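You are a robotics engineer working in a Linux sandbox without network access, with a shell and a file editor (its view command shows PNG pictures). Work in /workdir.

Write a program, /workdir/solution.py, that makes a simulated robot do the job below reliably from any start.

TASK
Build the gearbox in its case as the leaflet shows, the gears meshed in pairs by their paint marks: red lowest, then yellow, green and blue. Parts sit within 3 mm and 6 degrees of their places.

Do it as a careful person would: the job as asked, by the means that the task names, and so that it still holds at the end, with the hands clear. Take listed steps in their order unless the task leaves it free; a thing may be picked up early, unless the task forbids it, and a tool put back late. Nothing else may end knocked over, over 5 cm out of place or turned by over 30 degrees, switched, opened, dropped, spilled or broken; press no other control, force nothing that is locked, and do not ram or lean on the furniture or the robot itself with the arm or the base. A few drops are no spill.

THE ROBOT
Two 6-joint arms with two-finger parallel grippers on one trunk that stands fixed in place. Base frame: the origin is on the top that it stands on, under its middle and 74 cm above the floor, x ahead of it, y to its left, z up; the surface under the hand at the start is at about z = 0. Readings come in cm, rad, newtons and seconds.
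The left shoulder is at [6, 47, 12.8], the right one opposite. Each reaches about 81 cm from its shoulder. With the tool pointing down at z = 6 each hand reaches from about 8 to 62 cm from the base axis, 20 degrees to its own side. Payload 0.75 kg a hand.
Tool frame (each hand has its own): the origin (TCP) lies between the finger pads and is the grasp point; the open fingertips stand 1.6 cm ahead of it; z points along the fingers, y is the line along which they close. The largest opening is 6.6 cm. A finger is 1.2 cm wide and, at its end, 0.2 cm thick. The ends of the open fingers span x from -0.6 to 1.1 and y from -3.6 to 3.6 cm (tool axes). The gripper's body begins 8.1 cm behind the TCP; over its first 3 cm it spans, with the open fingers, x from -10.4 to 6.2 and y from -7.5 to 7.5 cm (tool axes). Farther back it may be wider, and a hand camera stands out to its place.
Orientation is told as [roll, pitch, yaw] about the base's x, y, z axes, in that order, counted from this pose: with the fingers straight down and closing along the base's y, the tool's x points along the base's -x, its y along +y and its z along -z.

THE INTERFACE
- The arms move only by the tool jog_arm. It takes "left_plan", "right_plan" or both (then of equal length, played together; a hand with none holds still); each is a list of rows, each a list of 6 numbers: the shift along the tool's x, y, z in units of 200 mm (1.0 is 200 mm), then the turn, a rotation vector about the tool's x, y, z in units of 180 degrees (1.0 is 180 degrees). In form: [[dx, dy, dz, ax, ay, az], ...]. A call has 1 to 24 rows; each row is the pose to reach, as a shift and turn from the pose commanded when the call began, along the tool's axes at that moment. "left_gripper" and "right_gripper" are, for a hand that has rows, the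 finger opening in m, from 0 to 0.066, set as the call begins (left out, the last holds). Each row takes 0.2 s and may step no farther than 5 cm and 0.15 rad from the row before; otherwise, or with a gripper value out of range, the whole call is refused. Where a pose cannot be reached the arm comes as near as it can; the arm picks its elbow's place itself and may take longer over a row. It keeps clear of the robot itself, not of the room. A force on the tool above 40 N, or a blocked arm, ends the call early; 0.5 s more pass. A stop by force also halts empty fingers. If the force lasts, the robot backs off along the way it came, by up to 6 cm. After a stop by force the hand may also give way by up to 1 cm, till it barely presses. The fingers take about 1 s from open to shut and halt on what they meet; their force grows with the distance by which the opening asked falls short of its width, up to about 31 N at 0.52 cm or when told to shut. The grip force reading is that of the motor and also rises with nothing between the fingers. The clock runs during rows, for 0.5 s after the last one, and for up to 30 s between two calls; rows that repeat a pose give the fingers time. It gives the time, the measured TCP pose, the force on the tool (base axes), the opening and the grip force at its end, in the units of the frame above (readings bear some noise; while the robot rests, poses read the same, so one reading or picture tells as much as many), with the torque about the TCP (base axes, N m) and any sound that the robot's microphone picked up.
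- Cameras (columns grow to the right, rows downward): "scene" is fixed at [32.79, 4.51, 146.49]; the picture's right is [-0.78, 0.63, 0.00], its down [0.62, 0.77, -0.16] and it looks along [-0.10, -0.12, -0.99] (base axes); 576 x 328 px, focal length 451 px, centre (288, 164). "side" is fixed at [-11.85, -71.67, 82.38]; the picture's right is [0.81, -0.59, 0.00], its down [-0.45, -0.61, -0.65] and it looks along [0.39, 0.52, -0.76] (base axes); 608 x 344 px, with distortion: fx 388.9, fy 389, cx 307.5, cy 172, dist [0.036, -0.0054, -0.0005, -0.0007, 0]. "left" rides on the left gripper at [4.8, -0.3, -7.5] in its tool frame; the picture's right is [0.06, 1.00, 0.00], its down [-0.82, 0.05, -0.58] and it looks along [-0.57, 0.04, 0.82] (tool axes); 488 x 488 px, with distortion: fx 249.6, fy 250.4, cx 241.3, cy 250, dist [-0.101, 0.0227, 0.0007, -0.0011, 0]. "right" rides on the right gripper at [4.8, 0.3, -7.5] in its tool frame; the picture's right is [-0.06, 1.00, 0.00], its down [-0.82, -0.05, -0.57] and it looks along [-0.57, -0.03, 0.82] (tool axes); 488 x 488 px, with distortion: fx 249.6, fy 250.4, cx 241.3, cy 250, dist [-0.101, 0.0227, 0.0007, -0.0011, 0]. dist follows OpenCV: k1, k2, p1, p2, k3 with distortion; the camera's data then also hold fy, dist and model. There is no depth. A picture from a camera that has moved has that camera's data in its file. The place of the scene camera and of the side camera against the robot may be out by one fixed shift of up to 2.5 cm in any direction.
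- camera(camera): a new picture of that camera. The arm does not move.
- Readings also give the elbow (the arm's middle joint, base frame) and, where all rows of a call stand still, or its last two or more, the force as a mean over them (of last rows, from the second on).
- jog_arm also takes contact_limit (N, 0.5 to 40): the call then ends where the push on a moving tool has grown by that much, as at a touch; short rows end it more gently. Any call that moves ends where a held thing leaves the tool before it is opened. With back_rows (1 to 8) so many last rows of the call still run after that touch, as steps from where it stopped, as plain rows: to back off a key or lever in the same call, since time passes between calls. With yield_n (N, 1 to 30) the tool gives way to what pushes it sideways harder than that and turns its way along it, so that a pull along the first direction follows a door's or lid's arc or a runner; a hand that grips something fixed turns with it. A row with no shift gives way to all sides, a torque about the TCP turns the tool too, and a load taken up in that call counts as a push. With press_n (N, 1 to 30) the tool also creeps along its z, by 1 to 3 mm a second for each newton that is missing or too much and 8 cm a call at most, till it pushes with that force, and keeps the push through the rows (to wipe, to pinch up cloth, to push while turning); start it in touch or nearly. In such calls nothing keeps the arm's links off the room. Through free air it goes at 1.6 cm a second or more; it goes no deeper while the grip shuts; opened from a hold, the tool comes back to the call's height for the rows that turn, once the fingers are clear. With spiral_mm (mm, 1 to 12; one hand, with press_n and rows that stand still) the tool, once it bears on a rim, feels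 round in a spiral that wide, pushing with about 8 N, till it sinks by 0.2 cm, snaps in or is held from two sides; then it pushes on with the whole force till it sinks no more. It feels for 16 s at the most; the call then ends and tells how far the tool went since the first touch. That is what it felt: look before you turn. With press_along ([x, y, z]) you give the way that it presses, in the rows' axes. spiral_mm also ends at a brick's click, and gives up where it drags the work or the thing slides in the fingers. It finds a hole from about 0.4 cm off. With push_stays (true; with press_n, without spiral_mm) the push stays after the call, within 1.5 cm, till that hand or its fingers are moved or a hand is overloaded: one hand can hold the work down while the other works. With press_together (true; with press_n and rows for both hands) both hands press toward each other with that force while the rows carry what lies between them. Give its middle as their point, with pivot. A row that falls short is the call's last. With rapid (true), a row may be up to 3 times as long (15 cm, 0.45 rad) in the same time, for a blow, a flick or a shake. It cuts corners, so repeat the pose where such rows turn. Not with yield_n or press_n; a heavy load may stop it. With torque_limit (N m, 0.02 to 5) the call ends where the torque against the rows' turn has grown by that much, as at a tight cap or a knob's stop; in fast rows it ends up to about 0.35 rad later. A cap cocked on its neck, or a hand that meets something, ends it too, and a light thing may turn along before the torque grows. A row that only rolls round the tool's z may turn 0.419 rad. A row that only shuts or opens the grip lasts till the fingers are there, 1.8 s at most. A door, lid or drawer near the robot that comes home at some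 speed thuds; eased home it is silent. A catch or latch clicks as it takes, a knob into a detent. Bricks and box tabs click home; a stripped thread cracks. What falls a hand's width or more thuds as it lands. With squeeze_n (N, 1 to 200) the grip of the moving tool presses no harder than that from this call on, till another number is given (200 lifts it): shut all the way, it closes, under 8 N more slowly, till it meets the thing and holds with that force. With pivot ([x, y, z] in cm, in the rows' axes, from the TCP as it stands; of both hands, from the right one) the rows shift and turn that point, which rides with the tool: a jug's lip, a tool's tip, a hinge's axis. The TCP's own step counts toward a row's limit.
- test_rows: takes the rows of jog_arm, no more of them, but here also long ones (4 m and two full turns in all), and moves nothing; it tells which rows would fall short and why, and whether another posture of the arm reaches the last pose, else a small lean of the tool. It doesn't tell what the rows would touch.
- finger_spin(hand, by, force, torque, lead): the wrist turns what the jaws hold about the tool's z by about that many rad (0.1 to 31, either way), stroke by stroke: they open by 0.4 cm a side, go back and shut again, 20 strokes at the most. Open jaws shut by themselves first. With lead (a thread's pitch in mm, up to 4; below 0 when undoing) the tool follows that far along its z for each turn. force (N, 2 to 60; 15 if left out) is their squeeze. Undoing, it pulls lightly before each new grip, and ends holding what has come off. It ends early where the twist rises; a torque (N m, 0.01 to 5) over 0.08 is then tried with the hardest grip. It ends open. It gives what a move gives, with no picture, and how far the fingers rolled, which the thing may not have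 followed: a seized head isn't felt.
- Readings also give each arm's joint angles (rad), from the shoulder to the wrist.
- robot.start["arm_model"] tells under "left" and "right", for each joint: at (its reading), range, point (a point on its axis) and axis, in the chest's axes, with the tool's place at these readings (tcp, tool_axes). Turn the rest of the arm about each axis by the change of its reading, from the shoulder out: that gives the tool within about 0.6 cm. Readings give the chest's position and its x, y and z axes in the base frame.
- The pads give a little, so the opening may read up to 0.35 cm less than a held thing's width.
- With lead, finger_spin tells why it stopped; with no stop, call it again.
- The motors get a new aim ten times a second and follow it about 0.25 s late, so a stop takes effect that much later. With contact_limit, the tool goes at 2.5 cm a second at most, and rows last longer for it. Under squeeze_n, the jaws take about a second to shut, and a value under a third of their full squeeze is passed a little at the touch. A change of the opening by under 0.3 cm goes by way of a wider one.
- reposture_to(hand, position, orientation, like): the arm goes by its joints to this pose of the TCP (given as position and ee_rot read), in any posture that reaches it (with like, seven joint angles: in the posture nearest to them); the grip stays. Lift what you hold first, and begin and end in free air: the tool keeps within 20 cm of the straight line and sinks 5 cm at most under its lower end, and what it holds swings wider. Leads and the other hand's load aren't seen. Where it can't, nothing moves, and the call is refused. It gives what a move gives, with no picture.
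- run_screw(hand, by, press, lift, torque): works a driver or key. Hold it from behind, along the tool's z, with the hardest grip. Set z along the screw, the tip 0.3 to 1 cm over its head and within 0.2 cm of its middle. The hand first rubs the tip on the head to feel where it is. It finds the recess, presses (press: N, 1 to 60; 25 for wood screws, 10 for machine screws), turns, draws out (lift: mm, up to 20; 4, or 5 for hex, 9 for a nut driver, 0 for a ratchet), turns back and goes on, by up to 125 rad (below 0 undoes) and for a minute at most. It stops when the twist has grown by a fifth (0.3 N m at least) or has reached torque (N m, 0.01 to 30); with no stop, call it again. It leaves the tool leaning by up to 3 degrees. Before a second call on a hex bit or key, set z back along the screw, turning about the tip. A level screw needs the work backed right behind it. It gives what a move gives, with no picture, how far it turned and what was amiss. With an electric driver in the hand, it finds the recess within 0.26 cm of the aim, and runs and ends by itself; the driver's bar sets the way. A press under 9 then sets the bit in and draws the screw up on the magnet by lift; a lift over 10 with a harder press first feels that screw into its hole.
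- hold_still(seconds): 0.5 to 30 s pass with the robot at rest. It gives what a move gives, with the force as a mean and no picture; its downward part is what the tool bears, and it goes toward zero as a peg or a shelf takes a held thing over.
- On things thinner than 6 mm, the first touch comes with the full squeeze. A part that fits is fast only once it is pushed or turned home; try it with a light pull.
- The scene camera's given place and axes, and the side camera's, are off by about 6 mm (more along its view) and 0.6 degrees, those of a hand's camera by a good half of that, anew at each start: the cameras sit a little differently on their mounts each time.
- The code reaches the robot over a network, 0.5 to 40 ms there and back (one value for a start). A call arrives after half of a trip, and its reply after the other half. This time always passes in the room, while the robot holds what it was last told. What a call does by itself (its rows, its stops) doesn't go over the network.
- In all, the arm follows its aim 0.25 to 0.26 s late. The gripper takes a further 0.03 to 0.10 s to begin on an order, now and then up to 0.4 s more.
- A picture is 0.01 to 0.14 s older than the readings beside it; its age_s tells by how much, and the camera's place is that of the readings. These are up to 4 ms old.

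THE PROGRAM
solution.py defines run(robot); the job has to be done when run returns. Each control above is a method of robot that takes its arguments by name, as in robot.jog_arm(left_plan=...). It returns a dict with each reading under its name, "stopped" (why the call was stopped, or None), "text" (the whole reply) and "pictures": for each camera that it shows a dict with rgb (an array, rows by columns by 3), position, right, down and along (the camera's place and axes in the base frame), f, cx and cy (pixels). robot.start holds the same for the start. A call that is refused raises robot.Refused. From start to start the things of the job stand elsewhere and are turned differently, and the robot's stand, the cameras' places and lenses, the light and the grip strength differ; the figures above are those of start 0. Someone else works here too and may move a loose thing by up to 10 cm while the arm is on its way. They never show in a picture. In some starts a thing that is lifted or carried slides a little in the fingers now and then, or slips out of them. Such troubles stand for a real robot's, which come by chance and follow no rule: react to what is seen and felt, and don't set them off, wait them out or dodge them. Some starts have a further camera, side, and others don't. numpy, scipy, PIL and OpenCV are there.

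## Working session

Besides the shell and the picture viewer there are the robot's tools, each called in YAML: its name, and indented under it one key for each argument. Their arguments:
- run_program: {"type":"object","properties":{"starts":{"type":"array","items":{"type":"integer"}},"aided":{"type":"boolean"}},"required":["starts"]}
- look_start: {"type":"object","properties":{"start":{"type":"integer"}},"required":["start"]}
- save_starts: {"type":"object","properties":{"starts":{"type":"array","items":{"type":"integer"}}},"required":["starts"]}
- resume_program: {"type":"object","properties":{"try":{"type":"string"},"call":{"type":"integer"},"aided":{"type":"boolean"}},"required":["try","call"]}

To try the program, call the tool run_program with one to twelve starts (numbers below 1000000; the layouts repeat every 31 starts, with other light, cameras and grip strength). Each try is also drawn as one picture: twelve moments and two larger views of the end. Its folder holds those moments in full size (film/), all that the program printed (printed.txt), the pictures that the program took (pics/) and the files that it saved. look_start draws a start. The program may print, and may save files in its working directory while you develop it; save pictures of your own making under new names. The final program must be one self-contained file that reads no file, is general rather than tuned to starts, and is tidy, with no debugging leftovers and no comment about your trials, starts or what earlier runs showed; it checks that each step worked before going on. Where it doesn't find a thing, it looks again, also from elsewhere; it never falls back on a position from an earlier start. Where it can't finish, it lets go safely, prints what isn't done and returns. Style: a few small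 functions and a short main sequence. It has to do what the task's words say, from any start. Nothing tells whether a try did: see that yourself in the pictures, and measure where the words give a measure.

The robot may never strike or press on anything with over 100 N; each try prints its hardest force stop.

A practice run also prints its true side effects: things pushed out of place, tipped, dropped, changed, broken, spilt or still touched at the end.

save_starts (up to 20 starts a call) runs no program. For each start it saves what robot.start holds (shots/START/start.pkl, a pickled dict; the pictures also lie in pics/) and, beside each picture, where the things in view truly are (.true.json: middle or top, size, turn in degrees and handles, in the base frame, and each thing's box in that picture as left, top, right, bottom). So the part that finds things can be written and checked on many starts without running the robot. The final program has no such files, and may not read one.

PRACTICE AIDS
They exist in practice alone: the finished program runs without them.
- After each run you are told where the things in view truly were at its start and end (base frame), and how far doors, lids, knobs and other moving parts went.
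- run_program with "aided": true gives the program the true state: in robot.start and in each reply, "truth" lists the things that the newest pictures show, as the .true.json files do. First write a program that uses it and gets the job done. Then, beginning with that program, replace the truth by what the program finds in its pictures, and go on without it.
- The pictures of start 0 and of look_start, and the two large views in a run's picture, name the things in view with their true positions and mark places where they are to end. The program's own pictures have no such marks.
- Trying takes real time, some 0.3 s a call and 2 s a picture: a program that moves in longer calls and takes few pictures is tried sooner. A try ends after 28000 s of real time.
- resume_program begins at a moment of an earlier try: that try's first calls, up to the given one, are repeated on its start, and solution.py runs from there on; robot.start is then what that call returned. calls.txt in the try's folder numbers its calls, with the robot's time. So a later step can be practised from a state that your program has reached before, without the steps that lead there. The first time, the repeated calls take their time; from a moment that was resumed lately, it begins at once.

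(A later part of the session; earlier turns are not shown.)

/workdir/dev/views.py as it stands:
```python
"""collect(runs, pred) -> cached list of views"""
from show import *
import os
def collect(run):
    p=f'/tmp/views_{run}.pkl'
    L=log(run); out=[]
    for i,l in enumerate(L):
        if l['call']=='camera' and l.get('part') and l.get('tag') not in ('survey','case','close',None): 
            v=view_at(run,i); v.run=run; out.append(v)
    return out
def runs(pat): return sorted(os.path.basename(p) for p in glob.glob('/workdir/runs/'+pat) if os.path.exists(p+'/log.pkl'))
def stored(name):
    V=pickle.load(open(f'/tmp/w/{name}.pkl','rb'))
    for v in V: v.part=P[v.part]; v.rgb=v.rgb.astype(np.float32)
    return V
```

```bash
cd /workdir/dev; cat src/70_bench.py src/80_work.py
```

```text
# ---------------------------------------------------------------- the workplace

HOVER, PRESS = 1.1, 0.6
UNKNOWN_THINGS = column([0, 0], 200, 15)
CALIBRATION_VIEWS = ((0, 27), (0.9, 20), (1.8, 24), (2.7, 19), (0.2, 17), (-0.9, 24), (-1.8, 19), (-2.7, 22))
SURVEY_POSTS = np.array([(bearing, 21, 29, 0) for bearing in (-0.3, 0.3, 0.9, 1.5)]
                        + [(bearing, 37, 30, 0) for bearing in (1.35, 1.0, 0.65, 0.3, -0.05)]
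                        + [(bearing, 49, 30, -0.22) for bearing in (0, 0.3, 0.55, 0.8, 1.1)])


class Bench:
    """The arms, and what is known of the things before them."""

    def __init__(self, robot):
        self.robot, self.arms = robot, [Arm(robot, side) for side in ("left", "right")]
        self.busy = self.arms[0]
        self.fixtures = [column([0, 0], 6, 100), column([-10, 0], 9, 100)]
        self.fixtures += [column(arm.shoulder, *size) for arm in self.arms for size in ((11.5, 8.2), (9.5, 19))]
        self.case, self.places, self.holders, self.built = None, {}, {}, []

    def home(self, part):
        return self.case @ flat(*part.axis, z=part.seat)

    def over_case(self):
        return column(self.case[:3, 3], 10, 9)

    def obstacles(self, but=None):
        found = self.fixtures + ([] if self.places else [UNKNOWN_THINGS])
        for part, pose in self.holders.items():
            found += columns(pose, part.holder.solids)
        for part, pose in self.places.items():
            sideways = norm(pose[:2, 2])
            for x, y, top, radius in part.solids if part is not but else ():
                ends = apply(pose, [[x, y, z] for z in np.linspace(top, 0, int(1 + sideways * top / 2))])
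                found += [column(end, radius, end[2] + sideways * radius) for end in ends]
        return found

    def park(self, arm):
        rest = post(arm, 0.1, 26, 24)
        if norm((arm.pose - rest)[:3, 3]) > 3:
            travel(arm, rest, self.obstacles())

    def go(self, arm, goal):
        """Takes an arm to a pose, once the other is out of its way."""
        self.park(self.arms[arm is self.arms[0]])
        self.busy = arm
        travel(arm, goal, self.obstacles())

    def look_at(self, place, targets, distance, yaw=None):
        """Pictures taken above these targets by the arm that is nearest to the place, as far as it gets there."""
        arm, views = min(self.arms, key=lambda arm: norm(arm.shoulder - place)), []
        for target in targets:
            with suppress(Trouble):
                self.go(arm, viewpoint(arm, target, distance, self.obstacles(), yaw))
                arm.grip(6.6)
                views.append(arm.look())
        return views


def calibrate(bench):
    """Finds the case and, by looking at it from many sides, where the hands and their cameras truly are."""
    for arm in bench.arms:
        bench.park(arm)
    scene = View(bench.robot.camera(camera="scene")["pictures"]["scene"])
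    rough = search_outline(scene, polygon(RIM, RIM_TOP, 0.3), [35, 0], 40, 0.3, np.arange(-np.pi, np.pi, 0.08))[1]
    case, sightings = None, []
    for arm in sorted(bench.arms, key=lambda arm: norm(arm.shoulder - rough[:3, 3])):
        for roll, distance in CALIBRATION_VIEWS:
            middle = apply(rough if case is None else case, [1, 0, RIM_TOP])
            bench.go(arm, viewpoint(arm, middle, distance, bench.obstacles(), heading(middle - arm.shoulder) + roll, spread=2))
            view = arm.look()
            pose, points, holes = match_bolt_holes(dark_holes(view, middle, 18), case)
            if len(points) >= (7 if case is None else 5):
                sightings.append(Sighting(view, points, view.project(holes)))
                case, = adjust(bench.arms, [(pose if case is None else case, sightings)], 5)
    views = [sighting.view for sighting in sightings]
    if min(sum(view.arm is arm for view in views) for arm in bench.arms) < 4:
        raise Trouble("the case was not found")
    for reach in (3, 1.5):
        case, = adjust(bench.arms, [(case, [Match(view, case, CASE_OUTLINE, reach, GREY, 8) for view in views])], 0.4)
    for arm in bench.arms:
        arm.white = white_of([view for view in views if view.arm is arm], case)
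    bench.case = case
    bench.fixtures += [wall(case), *columns(case, CASE_SOLIDS)]


def look_around(bench):
    """Pictures of the whole table, each time from somewhat different places."""
    views = []
    for arm in bench.arms:
        arm.grip(6.6)
        for place in SURVEY_POSTS + chance.uniform(-1, 1, 4) * [0.08, 1, 0, 0]:
            bench.go(arm, post(arm, *place))
            views.append(arm.look())
    return views


def right_way_round(bench, pose):
    """Tells the lying drum's ends apart by their pins: the longer one is its foot."""
    ends, excess = [pose, pose @ END_FOR_END], [0.15, 0.15]
    for k, end in enumerate(ends):
        for view in bench.look_at(pose[:3, 3], [apply(end, 19 * Z)], 10, heading(-end[:3, 2])):
            likeness, end = best_pose([view], [DRUM_DISC], end, [0.4 * X, 0.4 * Y])
            sharpness, tip = best_pose([view], [DRUM_TIP], end @ shift(0.15 * Z), [0.3 * end[:3, 2]])
            if min(likeness, sharpness) > 0.35:
                excess[k] = between(end, tip)[2]
    return ends[np.argmin(excess)]


def seek(bench, part, places):
    """Looks closely at one place after another till the part shows; tells whether it did."""
    for place in places:
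        views = bench.look_at(place, [*(place + 7 * spokes(5)), place], 27)
        likeness, pose = find_part(views, part, place, bench.home(part), bench.places)
        if likeness > max(part.sure, 0.5):
            bench.places[part] = pose
            if part is DRUM and lies(pose):
                bench.places[part] = right_way_round(bench, pose)
            return True
    return False


def survey(bench, sought=None):
    """Looks over the whole table, and then closely for the sought part and for any that did not show."""
    views = look_around(bench)
    if not bench.places:
        bench.fixtures.append(tent(find_leaflet(views, bench.case)))
    bench.places = find_parts(views, [part for part in PARTS + EMPTY_BLOCKS if part not in bench.built])
    bench.holders = {part: pose for part, pose in bench.places.items() if part.holder} | bench.holders
    bench.places.update({part: bench.home(part) for part in bench.built})
    for part in PARTS:
        if part is sought or part not in bench.places:
            hints = [bench.places.pop(part)[:3, 3]] if part in bench.places else []
            seek(bench, part, [*hints, *strays(views, bench.obstacles() + [bench.over_case()])])


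@dataclass
class Move:
    """A way to carry a part: the arm, its grasp in the part's frame, and the poses in which the part begins and ends."""
    cost: float
    arm: Arm
    grasp: np.ndarray
    start: np.ndarray
    goal: np.ndarray


def opening(part):
    return min(2 * part.radius + (2.2 if part.holder or part is DRUM else 1.2), 6.6)


def best_move(bench, part, place, goal, lift):
    """The least cramped move from a place to a goal; a round part may turn about the upright on its way."""
    corner = 0.5 * (np.cos(LEANS) + np.abs(np.sin(LEANS)) - 1)
    pinches = shift((part.pinch + corner)[:, None] * Z) @ hand(0, LEANS) @ shift(-PINCH)
    grips = np.array([flat(*grip) for grip in part.grips])
    turns_freely = part is not PLATE and goal[2, 2] > 0.9
    ends = turn(2, YAWS) if turns_freely else grips
    linked = np.zeros((len(grips), len(ends))) if turns_freely else np.where(np.eye(len(grips)), 0, np.inf)
    picks, puts, obstacles = place @ grips[:, None] @ pinches, goal @ ends[:, None] @ pinches, bench.obstacles(part)
    jaws, moves = np.vstack([hand_points(opening(part)), hand_points(2 * part.radius)[:12]]), []
    leaning = 8 * (LEANS - 0.1) ** 2 if part in WASHERS else 2 * (LEANS + 0.1) ** 2
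    for arm in bench.arms:
        pick = pose_costs(arm, picks, jaws, obstacles, lift=3.5) + 5 * np.abs(picks[..., 2, 1])
        put = pose_costs(arm, puts, hand_points(2 * part.radius + 0.7), obstacles, lift=lift)
        first, last = arm.inverse(picks)[:, None, :, 5], arm.inverse(puts)[..., 5]
        cost = pick[:, None] + put + linked[..., None] + leaning + 0.1 * (np.abs(first) + np.abs(first - last))
        cost[..., LEANS < (-0.65 if part.height > 5 else -1)] = np.inf
        grip, end, lean = cheapest(cost)
        moves.append(Move(cost.min(), arm, grips[grip] @ pinches[lean], place, goal @ ends[end] @ inv(grips[grip])))
    return min(moves, key=lambda move: move.cost)


def free_spots(bench, part, pose, count):
    """Some poses on the table, within both arms' reach, where the part has room; on its side if it is so now."""
    spots = shift(chance.uniform([12, -25, 0], [42, 25, 0], (400, 3))) @ turn(2, chance.uniform(-np.pi, np.pi, 400))
    if lies(pose):
        spots = spots @ shift(part.radius * Z - pose[:3, 3]) @ pose
    room = gaps(spots, part.points(), bench.obstacles(part) + [bench.over_case()])[:, 1:].min(1)
    return spots[np.argsort(-np.minimum(room, 4))[:count]]


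def handiest(bench, arm, goals, lift):
    """The one of these poses of the held part that cramps the hand least."""
    poses = goals @ inv(arm.held)
    cost = pose_costs(arm, poses, hand_points(arm.width + 0.7), bench.obstacles(), -PRESS * (arm.part in WASHERS), lift)
    if np.isinf(cost.min()):
        raise Trouble("it cannot be put there as it is held")
    return goals[np.argmin(cost + 0.1 * np.abs(arm.inverse(poses)[:, 5] - arm.joints[5]))]


def plan(bench, part):
    """The move that takes a part home, or else to a place from where it can be taken home; and whether it goes home."""
    place, home, lift = bench.places[part], bench.home(part), part.entry - part.seat + HOVER + 0.2
    direct = best_move(bench, part, place, home, lift)
    options = [(direct.cost, direct)]
    for spot in free_spots(bench, part, place, 30) if direct.cost > 9 and not part.holder else ():
        onward = best_move(bench, part, spot, home, lift)
        for end in [np.eye(4)] + [END_FOR_END] * bool(lies(place)):
            relay = best_move(bench, part, place @ end, spot @ end, 3.5)
            options.append((4 + relay.cost + onward.cost, relay))
    cost, move = min(options, key=lambda option: option[0])
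    if np.isinf(cost):
        raise Trouble("no hand can take it to its place")
    return move, move is direct


# ---------------------------------------------------------------- handling

ROUGHLY, CLOSELY, PLUMB = np.array([[0.25, 0.25, 0.4], [0.13, 0.13, 0.17], [0.12, 0.12, 0.45]])
DRUM_SAG = np.array([0, -0.016, -0.007, 0, 0, 0])
BACKDROPS = {SHAFTS[0]: (*INPUT_AXIS, 5.2), SHAFTS[1]: (-5.0, -2.4, 2.5)}


def locate(view, part, pose, reach, tilt=0.0):
    """Corrects a part's pose across the line of sight and, from its apparent size, along it; also gives its likeness."""
    if part in SHAFTS:
        return best_pose([view], part.faces, pose, [reach * X, reach * Y])
    mark, side = apply(pose, part.faces[0].points.mean(0)), view.tool[:3, 1]
    sight = unit(mark - view.pose[:3, 3])
    shifts = [0.8 * sight, min(reach, 0.8) * side, reach * np.cross(side, sight)]
    turns = [{DRUM: 1.6, PLATE: 0.2}.get(part, 0) * pose[:3, 2], tilt * side]
    turns += [0.1 * np.cross(side, Z)] if tilt and part is not DRUM else []
    likeness, found = best_pose([view], part.faces, pose, shifts, turns, mark, tries=500 if tilt or part is DRUM else 300)
    return likeness, found @ turn(2, -between(pose, found)[5] * (part is DRUM))


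def measure(view, part, pose):
    """Locates a part that may have slid or pivoted between the fingers."""
    if part in SHAFTS:
        return best_pose([view], part.faces, pose, [2 * pose[:3, 2], 0.15 * view.tool[:3, 1]])
    fits = [locate(view, part, pose, 1.5 if part is DRUM else 0.5, tilt) for tilt in (0, 0.3, 0.9)]
    if part in WASHERS:
        fits[0] = best_pose([view], part.faces, pose, 0.5 * pose[:3, :2].T)
    return fits[np.argmax([likeness - doubt for (likeness, _), doubt in zip(fits, (0, 0.015, 0.06))])]


def gauge(arm):
    """Measures how the part lies in the fingers now; tells whether it showed there."""
    view = arm.look()
    likeness, pose = measure(view, arm.part, view.tool @ arm.held)
    if likeness > arm.part.sure:
        arm.held = inv(view.tool) @ pose
    return likeness > arm.part.sure


def check_hold(arm):
    if abs(arm.width + 0.08 - 2 * arm.part.radius) > 0.4 or not gauge(arm):
        raise Trouble("it is not in the fingers as it should be")


def check_plumb(bench, arm, hover):
    """Holds a shaft's foot before a backdrop that sets it off, and sees where it hangs."""
    backdrop = apply(bench.case, BACKDROPS[arm.part])
    sight = hover[:3, 3] - apply(hover @ inv(arm.held), arm.mount[:3, 3])
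    foot = backdrop + sight * (hover[2, 3] + 1.5 - backdrop[2]) / sight[2] + 0.7 * unit(sight * [1, 1, 0])
    bench.go(arm, shift(foot - hover[:3, 3]) @ hover @ inv(arm.held))
    view = arm.look()
    pose, side = view.tool @ arm.held, view.tool[:3, 1]
    _, pose = best_pose([view], [*arm.part.faces, foot_edge(arm.part.radius)], pose, [0.5 * Z, 0.1 * side],
                        [0.12 * side, 0.015 * np.cross(side, Z)], apply(view.tool, PINCH), tries=200)
    arm.held = inv(view.tool) @ pose


def is_home(bench, part, pose):
    """Whether the part, at this pose, is on its axis, all the way down and level."""
    marks = part.solids[:, :3] * [1, 1, 0]
    errors = (apply(pose, marks) - apply(bench.home(part), marks)) * [0.5, 0.5, 1]
    return norm(errors, axis=1).max() + part.radius * norm(pose[:2, 2]) * (part in BEARINGS) < 0.5 and norm(pose[:2, 2]) < 0.1


def check_place(bench, view, part, goal):
    """Sees that the part stayed in its place once it was let go, and how a bearing came to rest."""
    found = measure(view, part, goal) if part in BEARINGS else best_pose([view], part.faces[:1], goal, [0.2 * X, 0.2 * Y])
    likeness, bench.places[part] = found
    if likeness < 0.35:
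        raise Trouble("it is not to be seen in its place")


def close_on(bench, arm, part):
    """Shuts the fingers, which square the part and centre it between them."""
    arm.grip(0)
    held = inv(arm.pose) @ bench.places.pop(part)
    arm.part, arm.held = part, shift(PINCH) @ twist(np.r_[0, 0, 0, held[1, 2] * np.cross(Y, held[:3, 2])]) @ shift(-PINCH) @ held
    if part is not PLATE:
        arm.held[1, 3] = 0
    if part is DRUM:
        arm.sag = arm.sag + DRUM_SAG


def let_go(bench, arm, place):
    bench.places[arm.part], arm.part = place, None
    arm.grip(arm.width + 0.8)


def pick(bench, part, move):
    """Comes down on the part in steps, seeing after each that it is still there, and lifts it."""
    arm, bench.places[part] = move.arm, move.start
    bench.go(arm, raised(arm, move.start @ move.grasp, 5))
    arm.grip(opening(part))
    for above in (part.height - part.pinch + 1.0, 0, 0, 0):
        likeness, bench.places[part] = locate(arm.look(), part, bench.places[part], 0.8)
        if likeness < part.sure:
            raise Trouble("it is no longer where it was")
        goal = bench.places[part] @ move.grasp
        if norm((goal - arm.pose)[:3, 3]) < 0.3:
            break
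        arm.settle(shift(above * Z) @ goal, ROUGHLY if above else CLOSELY)
    for _ in range(3 * (part in WASHERS)):
        if (goal - arm.pose)[2, 3] < PRESS - 0.15:
            arm.nudge(-0.6 * PRESS * Z, 0.4)
    close_on(bench, arm, part)
    rise(arm, 5 if part in SHAFTS else 4)
    check_hold(arm)


def sink(arm, goal, patience):
    """Lowers the held part till it is borne, stirring and twisting it where it catches."""
    foot, stuck = arm.load[:3, 3], 0
    aimed, entry = foot[2], foot[2] - HOVER
    tippy, pace = arm.part in (*SHAFTS, *WASHERS, DRUM), 0.22 if arm.part in (*BEARINGS, *WASHERS) else 0.4
    while foot[2] > goal[2] - 0.3 and stuck < (1 if foot[2] < goal[2] + 0.25 else patience):
        entering = foot[2] > entry - 0.5
        drop = min(pace if entering else 1.0, aimed - max(foot[2] - (0.7 if entering and tippy else 1.3), goal[2] - 0.9))
        step = np.r_[np.clip(goal - foot, -0.3, 0.3)[:2] * 0.4 * entering, -drop]
        swing = (0.015 if arm.part is PLATE else 0.06) * min(stuck, 3)
        arm.nudge(step, 0.33 + 0.1 * stuck, swing)
        before, foot, aimed = foot, arm.load[:3, 3], aimed - drop
        stuck = stuck + 1 if foot[2] > max(before[2] - 0.15, aimed + 0.5) else 0
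    arm.relax()


def ease_in(arm, goal):
    """Slides a bearing that has tipped into its pocket toward its low side; tells whether it is in far enough to be let go."""
    low_side = arm.load[:3, 2] * [1, 1, 0]
    if norm(low_side) > 0.06:
        for drop in (0, 0.7, 0.5):
            arm.nudge(0.25 * unit(low_side) - drop * Z, 0.33)
        arm.relax()
        gauge(arm)
    return arm.load[2, 3] < goal[2, 3] + 0.35 and norm(arm.load[:2, 2]) < 0.18


def set_down(bench, arm, goal):
    bench.go(arm, raised(arm, goal @ inv(arm.held), 4))
    arm.settle(shift(HOVER * Z) @ goal @ inv(arm.held), ROUGHLY)
    sink(arm, goal[:3, 3] - Z, 1)
    let_go(bench, arm, goal)
    rise(arm, 4)
    if lies(goal):
        del bench.places[DRUM]  # it may roll, so it is looked for anew


def next_offset(part, offset, tipped):
    """Where to try next: a flat part that caught has tipped away from the edge that it met."""
    if part.height < 5 and part is not PLATE and norm(tipped[:2]) > 0.06:
        return offset + (0.13 if part in BEARINGS else -0.13) * unit(tipped * [1, 1, 0])
    return apply(turn(2, 2.4), 0.22 * unit(offset) if offset.any() else 0.03 * X)


def fit(bench, arm, part):
    """Feels the held part onto its shaft or into its pocket, and lets go once it is all the way down."""
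    lift, in_pocket = part.entry - part.seat + HOVER, part in (*BEARINGS, DRUM, PLATE)
    offset = np.zeros(3)
    for _ in range(7):
        goal = handiest(bench, arm, bench.home(part) @ turn(2, YAWS * (part is not PLATE)), lift)
        hover = shift(lift * Z) @ goal
        bench.go(arm, raised(arm, hover @ inv(arm.held), 2))
        check_hold(arm)
        if part in SHAFTS:
            check_plumb(bench, arm, hover)
        arm.settle(shift(offset) @ hover @ inv(arm.held), PLUMB, arm.held[:3, 3])
        sink(arm, goal[:3, 3] + offset, 4)
        upright = arm.held[:3, 2]
        if in_pocket:
            gauge(arm)
        if is_home(bench, part, arm.load) or part in BEARINGS and ease_in(arm, goal):
            let_go(bench, arm, goal)
            rise(arm, lift + 0.5)
            return check_place(bench, arm.look(), part, goal)
        rise(arm, max(hover[2, 3] + 0.5 - arm.load[2, 3], 1))
        check_hold(arm)
        offset = next_offset(part, offset, arm.pose[:3, :3] @ (arm.held[:3, 2] - upright))
    raise Trouble("it does not go home")


def back_off(bench, part):
    """After a mishap, takes the hand up from the work and feels whether it still holds the part."""
    arm = bench.busy
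    bench.places.pop(part, None)
    with suppress(Trouble):
        arm.grip(0 if arm.part else max(arm.width, 2 * part.radius))
    if arm.width < 0.5:
        arm.part = None
    with suppress(Trouble):
        rise(arm, max(19 - arm.pose[2, 3], 0))


def empty_hand(bench):
    """Puts what the hand still holds on the table; a flat part that sits askew in the fingers rights itself there."""
    arm = bench.busy
    if arm.part:
        lean = np.arctan2(arm.held[0, 2], -arm.held[2, 2]) * (arm.part.height < 5)
        arm.held = shift(PINCH) @ turn(1, lean - np.clip(lean, -0.4, 0.4)) @ shift(-PINCH) @ arm.held
        set_down(bench, arm, handiest(bench, arm, free_spots(bench, arm.part, arm.load, 100), 3.5))


def search(bench, part):
    """Looks for a lost part under the hand, then in the case, then all over the table; tells whether it showed."""
    if not seek(bench, part, [bench.busy.pose[:3, 3] * [1, 1, 0], apply(bench.case, [1, 0, 4])]):
        survey(bench, part)
    return part in bench.places


def install(bench, part):
    """Takes one step after another, from wherever the part is, till it is home."""
    for _ in range(12):
        try:
            empty_hand(bench)
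            if part not in bench.places and not any(search(bench, part) for _ in range(2)):
                break
            if is_home(bench, part, bench.places[part]):
                return bench.built.append(part)
            move, goes_home = plan(bench, part)
            pick(bench, part, move)
            if goes_home:
                fit(bench, move.arm, part)
            else:
                set_down(bench, move.arm, move.goal)
        except Trouble as trouble:
            print(f"The {part.name}: {trouble}.")
            back_off(bench, part)
    raise Trouble(f"the {part.name} could not be fitted")


def run(robot):
    bench = Bench(robot)
    try:
        calibrate(bench)
        survey(bench)
        for part in PARTS:
            install(bench, part)
        print("The gearbox is built.")
    except Trouble as trouble:
        print(f"Stopped, as {trouble}. Not built in:", ", ".join(part.name for part in PARTS if part not in bench.built))
    with suppress(Trouble):
        empty_hand(bench)
        for arm in bench.arms:
            bench.park(arm)
```

```bash
cd /workdir/dev; cat src/30_view.py src/40_case.py src/45_faces.py; cat spy.py wrap.py blk.sh build.sh
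```

```text
# ---------------------------------------------------------------- pictures

FINGER_HULL = np.array([[0.95, -0.08, 1.8], [-0.45, -0.08, 1.8], [0.95, 0.5, 1.8], [3.1, 0.2, -3.2],
                        [3.1, 3.2, -3.2], [-3.1, 0.2, -3.2], [-3.1, 0.2, -7.0], [-3.1, 3.2, -7.0]])


def camera_pose(picture):
    pose = shift(picture["position"])
    pose[:3, :3] = Rotation.from_matrix(np.c_[picture["right"], picture["down"], picture["along"]]).as_matrix()
    return pose


class View:
    """A picture and its camera. What the fingers hide, or the frame cuts off, reads as NaN."""

    def __init__(self, picture, arm=None):
        self.arm, self.pose = arm, camera_pose(picture)
        self.focal = np.float32([picture["f"], picture.get("fy", picture["f"])])
        self.centre = np.float32([picture["cx"], picture["cy"]])
        self.lens = np.float32(picture.get("dist", np.zeros(5)))
        self.rgb = picture["rgb"].astype(np.float32)
        if arm:
            self.motors = arm.inverse(self.pose @ inv(arm.mount))
            self.locate()
            for side in (1, -1):
                corners = self.project(apply(self.tool, (FINGER_HULL + arm.width / 2 * Y) * [1, side, 1]))
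                cv2.fillConvexPoly(self.rgb, cv2.convexHull(corners.astype(np.int32)), (np.nan,) * 3)

    def locate(self):
        """Works out where the camera stood from the arm's present calibration."""
        self.tool = self.arm.forward(self.motors + self.arm.offsets)
        self.pose = self.tool @ self.arm.mount @ twist(self.arm.mount_error)

    def project(self, points):
        x, y, depth = np.moveaxis((points - self.pose[:3, 3]) @ self.pose[:3, :3], -1, 0).astype(np.float32, "C")
        depth = np.maximum(depth, 0.5 * np.sqrt(x * x + y * y) + 1e-6)
        x, y = x / depth, y / depth
        k1, k2, p1, p2, k3 = self.lens
        r = x * x + y * y
        gain = 1 + r * (k1 + r * (k2 + r * k3)) + 2 * (p1 * y + p2 * x)
        return np.stack([x * gain + p2 * r, y * gain + p1 * r], -1) * self.focal + self.centre

    def colours(self, pixels):
        return cv2.remap(self.rgb, pixels.astype(np.float32), None, cv2.INTER_LINEAR, borderValue=(np.nan,) * 3)

    def shows(self, points):
        """The share of these points that is in sight."""
        return np.isfinite(self.colours(self.project(points[None]))).mean()

    def from_above(self, centre, half, cell):
        """The level plane through centre as a square picture, and the place of each of its cells."""
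        places = square(centre, half, cell)
        return self.colours(self.project(places)), places

    def edges(self, outline, reach, tint):
        """For each point of an outline, where the tint rises most steeply along its normal.

        Returns the pixels, the normals in the picture and the steepness (0 where nothing is seen).
        """
        points, normals = outline[:, :3], outline[:, 3:]
        at = self.project(points)
        across = (self.project(points + 0.01 * np.cross(normals, Z)) - at)[:, ::-1] * [1, -1]
        across /= norm(across, axis=1, keepdims=True) + 1e-12
        across *= np.sign(np.sum(across * (self.project(points + 0.01 * normals) - at), 1, keepdims=True))
        steps = np.arange(-reach - 1.25, reach + 1.3, 0.25)
        profile = self.colours(at[:, None] + steps[:, None] * across[:, None]) @ tint
        rise = profile[:, 8:] - profile[:, :-8]
        rise[np.isnan(rise).any(1)] = 0
        best = rise[:, 1:-1].argmax(1) + 1
        before, peak, after = (rise[np.arange(len(at)), best + k] for k in (-1, 0, 1))
        offset = steps[best + 4] + np.clip((before - after) / np.minimum(before + after - 2 * peak, -1e-6), -1, 1) / 8
        return at + offset[:, None] * across, across, np.where(peak >= np.maximum(before, after), peak, 0)


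class Match:
    """The edges of a picture that lie near a thing's outline."""

    def __init__(self, view, pose, outline, reach, tint, least):
        pixels, across, steepness = view.edges(placed(pose, outline), reach, tint)
        found = steepness > least
        self.view, self.points, self.pixels, self.across = view, outline[found, :3], pixels[found], across[found]

    def misfit(self, pose):
        return np.sum((self.view.project(apply(pose, self.points)) - self.pixels) * self.across, 1)


def blur(image, sigma):
    return cv2.GaussianBlur(image, (2 * int(2 * sigma) + 1,) * 2, sigma)


def around(image, radius, count):
    """The image as read at points on a circle round each cell."""
    return np.array([np.roll(image, tuple(np.rint(-radius * spoke[:2]).astype(int)), (0, 1)) for spoke in spokes(count)])


def peaks(score, least, apart, most):
    """The cells of the highest local maxima, best first."""
    score = np.nan_to_num(score, nan=-1e9).astype(np.float32)
    rows, columns = np.nonzero((score > least) & (score == cv2.dilate(score, np.ones((2 * apart + 1,) * 2))))
    order = np.argsort(-score[rows, columns])[:most]
    return rows[order], columns[order]


def polygon(corners, z, spacing):
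    """The outline of a level polygon whose corners run anticlockwise."""
    corners = np.c_[corners, np.full(len(corners), z)]
    rows = []
    for a, b in zip(corners, np.roll(corners, -1, 0)):
        count = int(norm(b - a) / spacing) + 1
        rows += [np.r_[a + (b - a) * (k + 0.5) / count, np.cross(b - a, Z) / norm(b - a)] for k in range(count)]
    return np.array(rows)


def search_outline(view, outline, centre, half, cell, yaws):
    """The level pose at which the picture's edges best run along an outline, and how well (up to 1)."""
    image, places = view.from_above(np.r_[centre[:2], outline[0, 2]], half, cell)
    along_x, along_y = np.gradient(blur(np.log(image + 15), 0.8), axis=(0, 1))
    field = np.nan_to_num(((along_x + 1j * along_y) ** 2).mean(2))
    field /= np.abs(field) + 0.025 ** 2
    size = int(norm(outline[:, :2], axis=1).max() / cell) + 1
    best = (-1, None)
    for yaw in yaws:
        turned = placed(turn(2, yaw), outline)
        kernel = np.zeros((2 * size + 1,) * 2, complex)
        np.add.at(kernel, tuple(np.rint(turned[:, :2].T / cell).astype(int) + size), (turned[:, 3:5] @ [1, 1j]) ** 2)
        score = sum(cv2.filter2D(part(field).copy(), -1, part(kernel) / len(outline), borderType=cv2.BORDER_CONSTANT)
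                    for part in (np.real, np.imag))
        if score.max() > best[0]:
            best = score.max(), flat(*places.reshape(-1, 3)[score.argmax(), :2], yaw)
    return best


# ---------------------------------------------------------------- the case, and calibration on it

GREY = np.full(3, 1 / 3, np.float32)
RIM_TOP, BOSS_TOP, POCKET_FLOOR = 5.8, 4.67, 4.1
INPUT_AXIS, OUTPUT_AXIS, DRUM_AXIS = (0.0, 2.2), (0.0, -2.2), (5.6, 0.8)
RIM = np.array([[-7.149, -6.592], [-7.8, -3.25], [-8.002, 0.273], [-7.75, 3.7], [-6.770, 7.050], [-4.7, 9.4],
                [-1.052, 10.281], [2.55, 9.8], [5.212, 7.870], [8.6, 5.95], [10.244, 3.452], [10.5, 0.2],
                [9.489, -3.294], [7.0, -5.8], [4.579, -8.179], [1.65, -9.8], [-1.819, -10.245], [-5.3, -9.15]])
BOLT_HOLES = RIM[::2]
CLAMPS = list(itertools.product((-4.5, 4.5), (-11.3, -9.8, 9.8, 11.3), [1.6], [1.3]))
CASE_SOLIDS = [(0.8, 0, 2.5, 9), (*INPUT_AXIS, 4.3, 2.5), (*OUTPUT_AXIS, 4.3, 2.7), (*DRUM_AXIS, 4.3, 1.6), *CLAMPS]
RIM_OUTLINE = np.vstack([circle([x, y, RIM_TOP], radius, 16, facing) for x, y in BOLT_HOLES
                         for radius, facing in ((0.297, 1), (0.728, -1))])
BOSS_OUTLINE = np.vstack([circle([*axis, BOSS_TOP], radius, 32, facing) for axis, radii in (
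    (INPUT_AXIS, (1.776, 2.464)), (OUTPUT_AXIS, (2.024, 2.712)), (DRUM_AXIS, (0.602, 1.602)))
    for radius, facing in zip(radii, (1, -1))])
CASE_OUTLINE = np.vstack([RIM_OUTLINE, BOSS_OUTLINE])
CALIBRATION_SPREAD = np.array([0.02, 0.01, 0.015, 0.08, 0.03, 0.08, 0.3, 0.3, 0.3, 0.008, 0.008, 0.008])


def dark_holes(view, centre, half):
    """The places of small dark holes at the height of the case's rim."""
    image, places = view.from_above(np.r_[centre[:2], RIM_TOP], half, 0.08)
    grey = blur(image @ GREY, 1.2)
    collar = around(grey, 0.5 / 0.08, 8).min(0)
    return places[peaks((collar - grey) / (collar + 10), 0.1, 10, 50)]


def match_bolt_holes(holes, near=None):
    """Lays the pattern of bolt holes over seen holes; returns the case's pose and the matched pairs."""
    seen, model = holes[:, 0] + 1j * holes[:, 1], BOLT_HOLES @ [1, 1j]
    a, b, i, j = np.ix_(*map(range, (len(seen), len(seen), 9, 9)))
    spin = (seen[a] - seen[b]) / (model[i] - model[j] + 1e-9)
    origin = seen[a] - spin * model[i]
    likely = (np.abs(np.abs(spin) - 1) < 0.09) & (i < j)
    if near is not None:
        likely &= (np.abs(origin - near[:2, 3] @ [1, 1j]) < 5) & (np.abs(spin - near[:2, 0] @ [1, 1j]) < 0.35)
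    if not likely.any():
        return None, [], []
    spin, origin = spin[likely], origin[likely]
    gaps = np.abs((origin[:, None] + spin[:, None] * model)[..., None] - seen)
    best = np.clip(1 - gaps.min(2) ** 2 / 0.5, 0, 1).sum(1).argmax()
    pairs = np.flatnonzero(gaps[best].min(1) < 0.7)
    pose = flat(origin[best].real, origin[best].imag, np.angle(spin[best]))
    return pose, np.c_[BOLT_HOLES[pairs], np.full(len(pairs), RIM_TOP)], holes[gaps[best].argmin(1)[pairs]]


@dataclass
class Sighting:
    """Points of a thing and the pixels at which a picture shows them."""
    view: View
    points: np.ndarray
    pixels: np.ndarray

    def misfit(self, pose):
        return (self.view.project(apply(pose, self.points)) - self.pixels).ravel()


def adjust(arms, things, scale):
    """Fits the arms' joint offsets and camera mounts to (pose, matches) of level things; returns their poses."""
    views = {match.view for _, matches in things for match in matches}
    count = 12 * len(arms)

    def adopt(values):
        for arm, own in zip(arms, values[:count].reshape(-1, 2, 6)):
            arm.offsets, arm.mount_error = own
        for view in views:
            view.locate()
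        return [pose @ flat(*move) for (pose, _), move in zip(things, values[count:].reshape(-1, 3))]

    def misfit(values):
        errors = [match.misfit(pose) for pose, (_, matches) in zip(adopt(values), things) for match in matches]
        return np.concatenate(errors + [0.4 * values[:count] / np.tile(CALIBRATION_SPREAD, len(arms)), 0.01 * values[count:]])

    guess = np.concatenate([np.r_[arm.offsets, arm.mount_error] for arm in arms] + [np.zeros(3 * len(things))])
    return adopt(robust_fit(misfit, guess, scale))


def white_of(views, case):
    """The colour that the case's grey floor has in these views."""
    floor = apply(case, 5.5 * spokes(60) + 2.5 * Z)[None]
    return np.nanmedian([view.colours(view.project(floor)) for view in views], (0, 1, 2))


# ---------------------------------------------------------------- recognising things

HUES = {"red": 0.1, "yellow": 0.68, "green": 2.35, "blue": -2.6}


def known_mean(values):
    return np.nansum(values, 1, keepdims=True) / (np.isfinite(values).sum(1, keepdims=True, dtype=np.float32) + 1e-6)


def centred(values, strips):
    """Rows of values less the mean of their strip; 0 for what is not known."""
    strip = values.reshape(len(values) * strips, -1)
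    return np.nan_to_num(strip - known_mean(strip)).reshape(values.shape)


@dataclass(eq=False)
class Face:
    """How a thing looks: points on it, how strongly each shows a tint (-1 to 1), and which way each faces."""
    tint: str
    points: np.ndarray
    values: np.ndarray
    weight: float = 1.0
    faint: float = 0.03
    normals: np.ndarray = None
    strips: int = 1

    def strength(self, view, places):
        """The tint as seen at these places: a hue, lightness, or sameness with the face's own colour."""
        rgb = view.colours(view.project(places)) / view.arm.white
        if self.tint == "light":
            return np.log(rgb @ GREY + 0.15) / 2
        if self.tint == "plain":
            rgb = np.log(rgb + 0.15)
            rgb -= known_mean(rgb[:, self.values > 0.9])
            return 0.2 / (1 + 40 * np.sum((2 * rgb - rgb.mean(-1, keepdims=True)) ** 2, -1))
        phases = np.float32(np.arange(3) * 2 * np.pi / 3 - HUES[self.tint])
        return np.maximum(rgb @ np.cos(phases) - 1.5 * np.abs(rgb @ np.sin(phases)), 0)

    def likeness(self, view, poses):
        """For each pose, the correlation between this face and the picture; less where most of it is hidden."""
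        seen = self.strength(view, apply(poses, self.points))
        if self.normals is not None:
            eyes = apply(inv(poses), view.pose[:3, 3]) - self.points.mean(0)
            seen[eyes @ self.normals.T < 0.3 * norm(eyes, axis=1, keepdims=True)] = np.nan
        values, grain = self.values + 0 * seen, self.faint ** 2 * np.isfinite(seen).sum(1) + 1e-9
        seen, values = centred(seen, self.strips), centred(values, self.strips)
        pattern = np.maximum(np.sum(values ** 2, 1), 0.4 * len(self.values) * self.values.var())
        return np.sum(seen * values, 1) / np.sqrt(pattern * (np.sum(seen ** 2, 1) + grain))

    def candidates(self, view, centre, half):
        """The places round centre where the picture resembles this level face."""
        cell, lift = 0.16, self.points[0, 2] * Z
        places = square(centre, half, cell)
        seen, values = np.nan_to_num(self.strength(view, places + lift)), self.values - self.values.mean()
        bins = (np.arange(-32, 34) - 0.5) * cell
        even, signed = (np.histogram2d(*self.points[:, :2].T, bins, weights=w)[0] / len(values) for w in (None, values))
        spread = np.sqrt(cv2.filter2D(seen ** 2, -1, even) - cv2.filter2D(seen, -1, even) ** 2 + self.faint ** 2)
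        return places[peaks(cv2.filter2D(seen, -1, signed) / values.std() / spread, 0.4, 8, 8)]


def scatter(inner, outer, z, count=200):
    """Points strewn evenly between two radii, with their radii and bearings."""
    radii, angles = np.linspace(max(inner, 0), outer, count), np.arange(count) * np.pi * (3 - 5 ** 0.5)
    return np.c_[radii * np.cos(angles), radii * np.sin(angles), np.broadcast_to(z, count)], radii, angles


def ring(tint, inner, outer, z, margin=0.3, centre=(0, 0), sign=1):
    points, radii, _ = scatter(inner - margin, outer + margin, z)
    depth = np.minimum(radii - inner, outer - radii)
    return Face(tint, points + [*centre, 0], sign * np.clip(4 * depth / margin, -1, 1))


def rim(tint, radius, z, margin=0.28, sign=1, weight=1.0, centre=(0, 0)):
    """A round edge, with the tint outside it (1) or inside it (-1)."""
    points, radii, _ = scatter(radius - margin, radius + margin, z)
    return Face(tint, points + [*centre, 0], sign * np.clip(15 * (radii - radius), -1, 1), weight)


def joined(faces):
    return Face(faces[0].tint, np.vstack([face.points for face in faces]), np.hstack([face.values for face in faces]))


def foot_edge(radius):
    """The lower end of a rod as it shows from above."""
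    face = rim("plain", radius, 0.3, 0.35, -1)
    face.normals = 9 * face.points * [1, 1, 0]
    return face


def slab(tint, length, width, pose, margin, weight=1.0):
    points = scatter(0, np.hypot(length, width) / 2 + margin, 0, 800)[0]
    depth = np.min([length / 2, width / 2] - np.abs(points[:, :2]), 1)
    near = np.abs(depth) < margin
    return Face(tint, apply(pose, points[near]), np.clip(4 * depth[near] / margin, -1, 1), weight)


def teeth(radius, count, z):
    points, _, angles = scatter(radius - 0.4, radius - 0.15, z)
    return Face("light", points, np.cos(count * angles), 0.5)


def shade(own, beside, sign):
    """Bright steel (1) or dark steel (-1), judged against what lies beside it."""
    return Face("light", np.vstack([own, beside]), sign * np.repeat([1, -1], [len(own), len(beside)]), 0.3, 0.3)


def ridge():
    """The ridge of a washer's rest, where the washer doesn't hide it."""
    points, radii, _ = scatter(0.3, 2.2, 0, 900)
    points = points[(np.abs(points[:, 0]) < 0.85) & (np.abs(radii - 1.2) > 0.45)]
    return Face("light", points, np.clip(10 * (0.57 - np.abs(points[:, 0])), -1, 1), 0.5)


def drum_skin(ends):
    """The drum in strips that cross its two dark wavy grooves and run on that far over its dark ends."""
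    z, angles = np.meshgrid(np.linspace(1.6 - ends, 8.9 + ends, 48), np.arange(16) * np.pi / 8)
    grooves = [middle + 0.42 * np.clip(2 * wave(2 * angles), -1, 1) for middle, wave in ((3.95, np.sin), (6.55, np.cos))]
    beyond = (z - np.clip(z, 1.6, 8.9)).reshape(-1, 1)
    values = np.where(beyond[:, 0], -1, np.clip(6 * (np.abs(z - grooves).min(0) - 0.27), -1, 1).ravel())
    outward = np.repeat(spokes(16), 48, 0)
    points = outward * np.where(beyond, 1.55 - np.abs(beyond), 1.9) + (z.reshape(-1, 1) - beyond) * Z
    return Face("light", points, values, 0.4, normals=np.where(beyond, np.sign(beyond) * Z, outward), strips=16)


def best_pose(views, faces, pose, shifts, turns=(), centre=None, tries=100):
    """Narrows down on the pose at which a thing's faces fit best; returns the likeness and that pose.

    Shifts and turns (rotation vectors about the centre) are the farthest it may have moved, either way.
    """
    centre = pose[:3, 3] if centre is None else centre

    def poses(shares):
        moved = shift(centre + shares[:, len(turns):] @ shifts)
        for share, vector in zip(shares.T, turns):
            moved = moved @ twist(np.outer(share, np.r_[0, 0, 0, vector]))
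        return moved @ shift(-centre) @ pose

    shares = chance.uniform(-1, 1, (3 * tries, len(shifts) + len(turns)))
    for noise in (0.15, 0.08, 0.04, 0.02, 0.01, 0.005, 0):
        tried = poses(shares)
        scores = sum(face.weight * face.likeness(view, tried) for face in faces for view in views)
        best = shares[np.argsort(0.02 * np.sum(shares ** 2, 1) - scores)[:8]]
        a, b, c = best[chance.integers(8, size=(3, tries))]
        shares = np.vstack([best, a + chance.random((tries, 1)) * (b - c) + chance.normal(0, noise, a.shape)])
    return scores.max() / len(views) / sum(face.weight for face in faces), tried[scores.argmax()]


# ---- development logging (wrappers only)
def _ab(n): return ''.join(w[0] for w in n.replace('marked ', '').split())
_S = dict(bench=None, part=None, stage='')
def _say(*a): print(f"[{ROBOT.n} {getattr(ROBOT, 'last', {}).get('clock', 0):.0f}s]", *a)
def _true(part=None):
    t = ROBOT.truth((part or _S['part']).name)
    return f"T{t['centre']} tilt {t['tilt']} z{t['foot_top_z']}" if t else ''
def _spy(name, after=None, before=None, owner=None, stage=None):
    f = getattr(owner, name) if owner else globals()[name]
    def g(*a, **k):
        old = _S['stage']; _S['stage'] = stage or old
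        if before: before(*a, **k)
        try: r = f(*a, **k)
        finally: _S['stage'] = old
        if after: after(r, *a, **k)
        return r
    setattr(owner, name, g) if owner else globals().__setitem__(name, g)
def _state():
    b = _S['bench']
    return dict(case=b.case, arms=[dict(offsets=a.offsets.copy(), mount_error=a.mount_error.copy(), white=a.white, sag=a.sag.copy(), aim=a.aim.copy(), held=a.held) for a in b.arms],
                places={p.name: q for p, q in b.places.items()}, holders={p.name: q for p, q in b.holders.items()}, built=[p.name for p in b.built], leaflet=_S.get('leaflet'))
def _install(b, p):
    _S.update(part=p, bench=b); ROBOT.tag(begin=p.name, state=_state()); _say('=====', p.name, _true())
_spy('calibrate', lambda r, b: _say('case', b.case[:2, 3]), lambda b: _S.update(bench=b), stage='case')
_spy('seek', stage='close'); _spy('right_way_round', lambda r, b, p: _say('drum', r[:3, 3], r[:3, 2], _true(DRUM)), stage='ends'); _spy('look_around', stage='survey'); _spy('pick', stage='hover'); _spy('close_on', stage='closed'); _spy('fit', stage='fit')
_spy('find_leaflet', lambda r, *a: _S.update(leaflet=r))
_spy('look', lambda r, arm: ROBOT.tag(tag=_S['stage'] if arm.part or _S['stage'] != 'fit' else 'after', part=_S['part'] and _S['part'].name, state=_state()), owner=Arm)
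_spy('install', lambda r, b, p: _say('DONE', _ab(p.name), _true()), _install)
_spy('find_part', lambda r, v, p, c, h, o: _say('find', _ab(p.name), 'at', c, len(v), '%.2f' % r[0], *([r[1][:3, 3], r[1][:3, 2]] if r[0] else []), _true(p)))
_spy('survey', lambda r, b, *a: _say('stock; off:', [(_ab(p.name), b.places[p][:3, 3] if p in b.places else None) for p in PARTS if p not in b.places or ROBOT.truth(p.name) and norm(b.places[p][:2, 3] - ROBOT.truth(p.name)['centre'][:2]) > (4.5 if p is PLATE else 1.8)]))
_spy('plan', lambda r, *a: _say('plan', r[0].arm.side, 'lean %.1f roll %.1f cost %.1f' % (np.arcsin(r[0].grasp[2, 0]), r[0].arm.inverse(r[0].goal @ r[0].grasp)[5], r[0].cost), 'home' if r[1] else 'RELAY'))
def _bp(r, views, faces, pose, shifts, turns=(), centre=None, tries=0):
    if _S['stage'] in ('hover', 'closed', 'fit', 'plumb', 'ends'):
        c = pose[:3, 3] if centre is None else centre; F = shift(c) @ turn(2, heading(views[0].tool[:3, 1]) - np.pi / 2)
        d = between(F, r[1] @ inv(pose) @ F); print('      see', _S['stage'], round(r[0], 2), d[:3], d[3:] if norm(d[3:]) > 1e-4 else '')
_spy('best_pose', _bp); _spy('check_plumb', stage='plumb')
_spy('settle', lambda r, arm, goal, within, point=PINCH: _say('  settle', ROBOT.n - _S['n'] - 1, apply(arm.pose, point) - apply(goal, point), _true()), lambda *a, **k: _S.update(n=ROBOT.n), Arm)
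_spy('stir', lambda r, arm, *a: arm.part and _S.setdefault('zs', []).append((arm.pose @ arm.held)[2, 3]), owner=Arm)
_spy('grip', lambda r, arm, w: w == 0 and _say('  closed', arm.width, _true()), owner=Arm)
_spy('sink', lambda r, arm, goal, *a: _say('  sink', np.array(_S['zs']) - goal[2], _true()), lambda *a: _S.update(zs=[]))
class _Abort(Exception): pass
def _eh(b, p):
    _S[p] = _S.get(p, 0) + 1
    if _S[p] >= 3: raise _Abort()
_spy('back_off', None, _eh)


class Logged:
    def __init__(s, robot):
        s.robot, s.start, s.Refused, s.log, s.n = robot, robot.start, robot.Refused, [dict(call='start', r=robot.start)], 0
        s.last = robot.start
    def __getattr__(s, name):
        def call(**kw):
            r = getattr(s.robot, name)(**kw); s.n += 1
            s.log.append(dict(call=name, kw=kw, r=r))
            if name != 'camera': s.last = r
            return r
        return call
    def tag(s, **kw): s.log[-1].update(kw)
    def truth(s, name):
        for l in s.log[::-1]:
            for t in l['r'].get('truth', []):
                if t['name'] == name: return t
_run = run
def run(robot):
    import pickle
    global ROBOT
    np.set_printoptions(precision=2, suppress=True, linewidth=200)
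    ROBOT = Logged(robot)
    import contextlib
    try:
        with open('out.txt', 'w') as f, contextlib.redirect_stdout(f): _run(ROBOT)
    except _Abort: pass
    finally: pickle.dump(ROBOT.log, open('log.pkl', 'wb'))
#!/bin/bash
awk -v p="===== $2" 'index($0,"=====")&&f{exit} index($0,p){f=1} f' /workdir/runs/$1/out.txt | cut -c1-170 | sed 's/  */ /g'
#!/bin/bash
# build.sh [experiment.py]: library (+ experiment) + logging wrapper -> solution.py; library alone -> dev/sol.py
cd /workdir/dev; cat src/*.py > sol.py; cat sol.py $@ wrap.py > ../solution.py; python3 -c "import ast;ast.parse(open('/workdir/solution.py').read())"
```

```bash
cd /workdir/dev; ./blk.sh 030_start56 "green marked in" | cut -c1-220 | head -90; cat x18.py; cat offl.py
```

```text
[449 695s] ===== green marked input gear T[40.4, 24.3, 0.9] tilt 0 z[0.0, 1.7]
[449 695s] plan left lean -0.3 roll 0.6 cost 1.1 home
 see hover 0.96 [-0.09 0.18 0.15] 
[455 704s] settle 2 [ 0.03 -0.1 0.04] T[40.4, 24.3, 0.9] tilt 0 z[0.0, 1.7]
 see hover 0.95 [ 0.04 0.03 -0.03] 
[459 709s] settle 2 [ 0.03 -0.05 -0. ] T[40.4, 24.3, 0.9] tilt 0 z[0.0, 1.7]
 see hover 0.95 [-0.01 0. 0.03] 
[461 710s] closed 4.67 T[40.4, 24.3, 0.9] tilt 0 z[0.0, 1.7]
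 see hover 0.94 [0.05 0.07 0.01] 
 see hover 0.94 [0.01 0.08 0.05] [-0.01 0. 0. ]
 see hover 0.94 [0.01 0.08 0.04] [-0.01 0.01 0. ]
 see fit 0.92 [-0. -0.01 -0.01] 
 see fit 0.92 [-0.03 -0.01 0.02] [0. 0. 0.]
 see fit 0.92 [-0. -0.01 -0.01] [0. 0. 0.]
The green marked input gear: the left arm was stopped (stopped in row 8 (left hand): the held thing left the tool; the commanded pose is now the measured one).
[488 737s] find gig at [42.2 2.82 0. ] 6 0.00 [42.06 2.43 8.6 ] [0. 0. 1.] T[50.3, 0.7, 4.6] tilt 131 z[1.7, 7.6]
[506 750s] find gig at [42.99 0.17 4. ] 6 0.00 [42.03 2.31 8.6 ] [0. 0. 1.] T[50.3, 0.7, 4.6] tilt 131 z[1.7, 7.6]
[583 849s] find gig at [22.87 -3.84 0. ] 6 0.67 [22.9 -3.76 0.01] [0. 0. 1.] T[50.3, 0.7, 4.6] tilt 131 z[1.7, 7.6]
[601 867s] find gog at [ 14.75 -14.75 2. ] 6 0.00 T[22.9, -3.9, 0.9] tilt 0 z[0.0, 1.7]
[620 886s] find gog at [43.25 48.25 2. ] 6 0.00 T[22.9, -3.9, 0.9] tilt 0 z[0.0, 1.7]
[639 901s] find gog at [ 61.25 -28.25 2. ] 6 0.00 T[22.9, -3.9, 0.9] tilt 0 z[0.0, 1.7]
[658 919s] find gog at [54.5 2.5 2. ] 6 0.01 [42.01 -2.09 8.6 ] [0. 0. 1.] T[22.9, -3.9, 0.9] tilt 0 z[0.0, 1.7]
[658 919s] stock; off: [('gig', array([22.9 , -3.76, 0.01])), ('gog', None)]
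[658 919s] plan left lean -0.3 roll 0.6 cost 1.0 home
 see hover 0.94 [-0.31 0.17 0.46] 
[665 931s] settle 3 [-0.08 0.01 -0.31] T[50.3, 0.7, 4.6] tilt 131 z[1.7, 7.6]
 see hover 0.92 [-0. -0.03 -0.21] 
[669 936s] settle 2 [ 0.02 -0.03 0.16] T[50.3, 0.7, 4.6] tilt 131 z[1.7, 7.6]
 see hover 0.92 [-0.03 0.03 -0.1 ] 
[671 938s] closed 4.45 T[50.3, 0.7, 4.6] tilt 131 z[1.7, 7.6]
The green marked input gear: the left arm was stopped (stopped in row 4 (left hand): the held thing left the tool; the commanded pose is now the measured one).
[693 964s] find gig at [22.63 -3.17 0. ] 6 0.66 [22.22 -4.86 0.01] [0. 0. 1.] T[50.3, 0.7, 4.6] tilt 131 z[1.7, 7.6]
[693 964s] plan left lean -0.3 roll 0.6 cost 1.0 home
 see hover 0.93 [-0.28 0.1 0.37] 
[701 986s] settle 3 [-0.07 0.07 -0.19] T[50.3, 0.7, 4.6] tilt 131 z[1.7, 7.6]
 see hover 0.91 [-0.01 0.02 -0.1 ] 
[706 993s] settle 3 [-0.01 -0.04 -0.04] T[50.3, 0.7, 4.6] tilt 131 z[1.7, 7.6]
 see hover 0.89 [ 0.01 0.01 -0.12] 
[708 994s] closed 4.61 T[50.3, 0.7, 4.6] tilt 131 z[1.7, 7.6]
 see hover 0.9 [-0.06 0.04 0.09] 
 see hover 0.9 [-0.02 0.04 0.05] [-0. -0.01 0. ]
 see hover 0.9 [-0.04 0.04 0.06] [ 0. -0.01 0. ]
 see fit 0.9 [ 0.19 0. -0.2 ] 
 see fit 0.9 [ 0.09 -0. -0.11] [-0.01 0.03 -0. ]
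 see fit 0.9 [ 0.05 -0. -0.07] [-0. 0.04 -0. ]
[715 1006s] settle 2 [ 0.02 0. -0.31] T[50.3, 0.7, 4.6] tilt 131 z[1.7, 7.6]
[729 1034s] sink [6.68 6.44 6.14 5.6 5.28 3.88 3.2 2.3 1.43 0.69 0.29 0.28 0.21] T[50.3, 0.7, 4.6] tilt 131 z[1.7, 7.6]
 see fit 0.64 [0.28 0.04 0. ] 
[732 1037s] DONE gig T[50.3, 0.7, 4.6] tilt 131 z[1.7, 7.6]
"""x18.py RUN name a b: truth of a part, tool position, force per call"""
from views import *
L=log(sys.argv[1]); T={}
for i,l in enumerate(L[:int(sys.argv[4])]):
    T.update({t['name']:t for t in l['r'].get('truth',[])})
    if i<int(sys.argv[3]): continue
    t=T[sys.argv[2]]
    if l['call']!='jog_arm': print(i,'cam',l.get('tag')); continue
    s='left' if 'left_plan' in l['kw'] else 'right'; r=l['r']
    print(i,s,len(l['kw'][s+'_plan']),r[s+'_position'],r[s+'_wrist_force'],r[s+'_width'],t['centre'],t['tilt'],(r['stopped'] or '')[:60])
import pickle, numpy as np, sol
from sol import *
np.set_printoptions(precision=2,suppress=True,linewidth=200)
class R: pass
def bench_at(run,i):
    d=pickle.load(open('/workdir/dev/states.pkl','rb'))[(run,i)]; r=R(); r.start=d['start']; bench=Bench(r); s=d['state']
    for arm,k in zip(bench.arms,s['arms']): arm.offsets,arm.mount_error,arm.white,arm.sag,arm.aim=k['offsets'],k['mount_error'],k['white'],k['sag'],k['aim']; arm.motors=arm.aim-arm.sag
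    P={p.name:p for p in PARTS+EMPTY_BLOCKS}
    bench.case=s['case']; bench.fixtures+=[wall(s['case']),*columns(s['case'],CASE_SOLIDS),tent(s['leaflet'])]
    bench.places={P[k]:v for k,v in s['places'].items()}; bench.holders={P[k]:v for k,v in s['holders'].items()}; bench.built=[P[k] for k in s['built']]
    return bench
```

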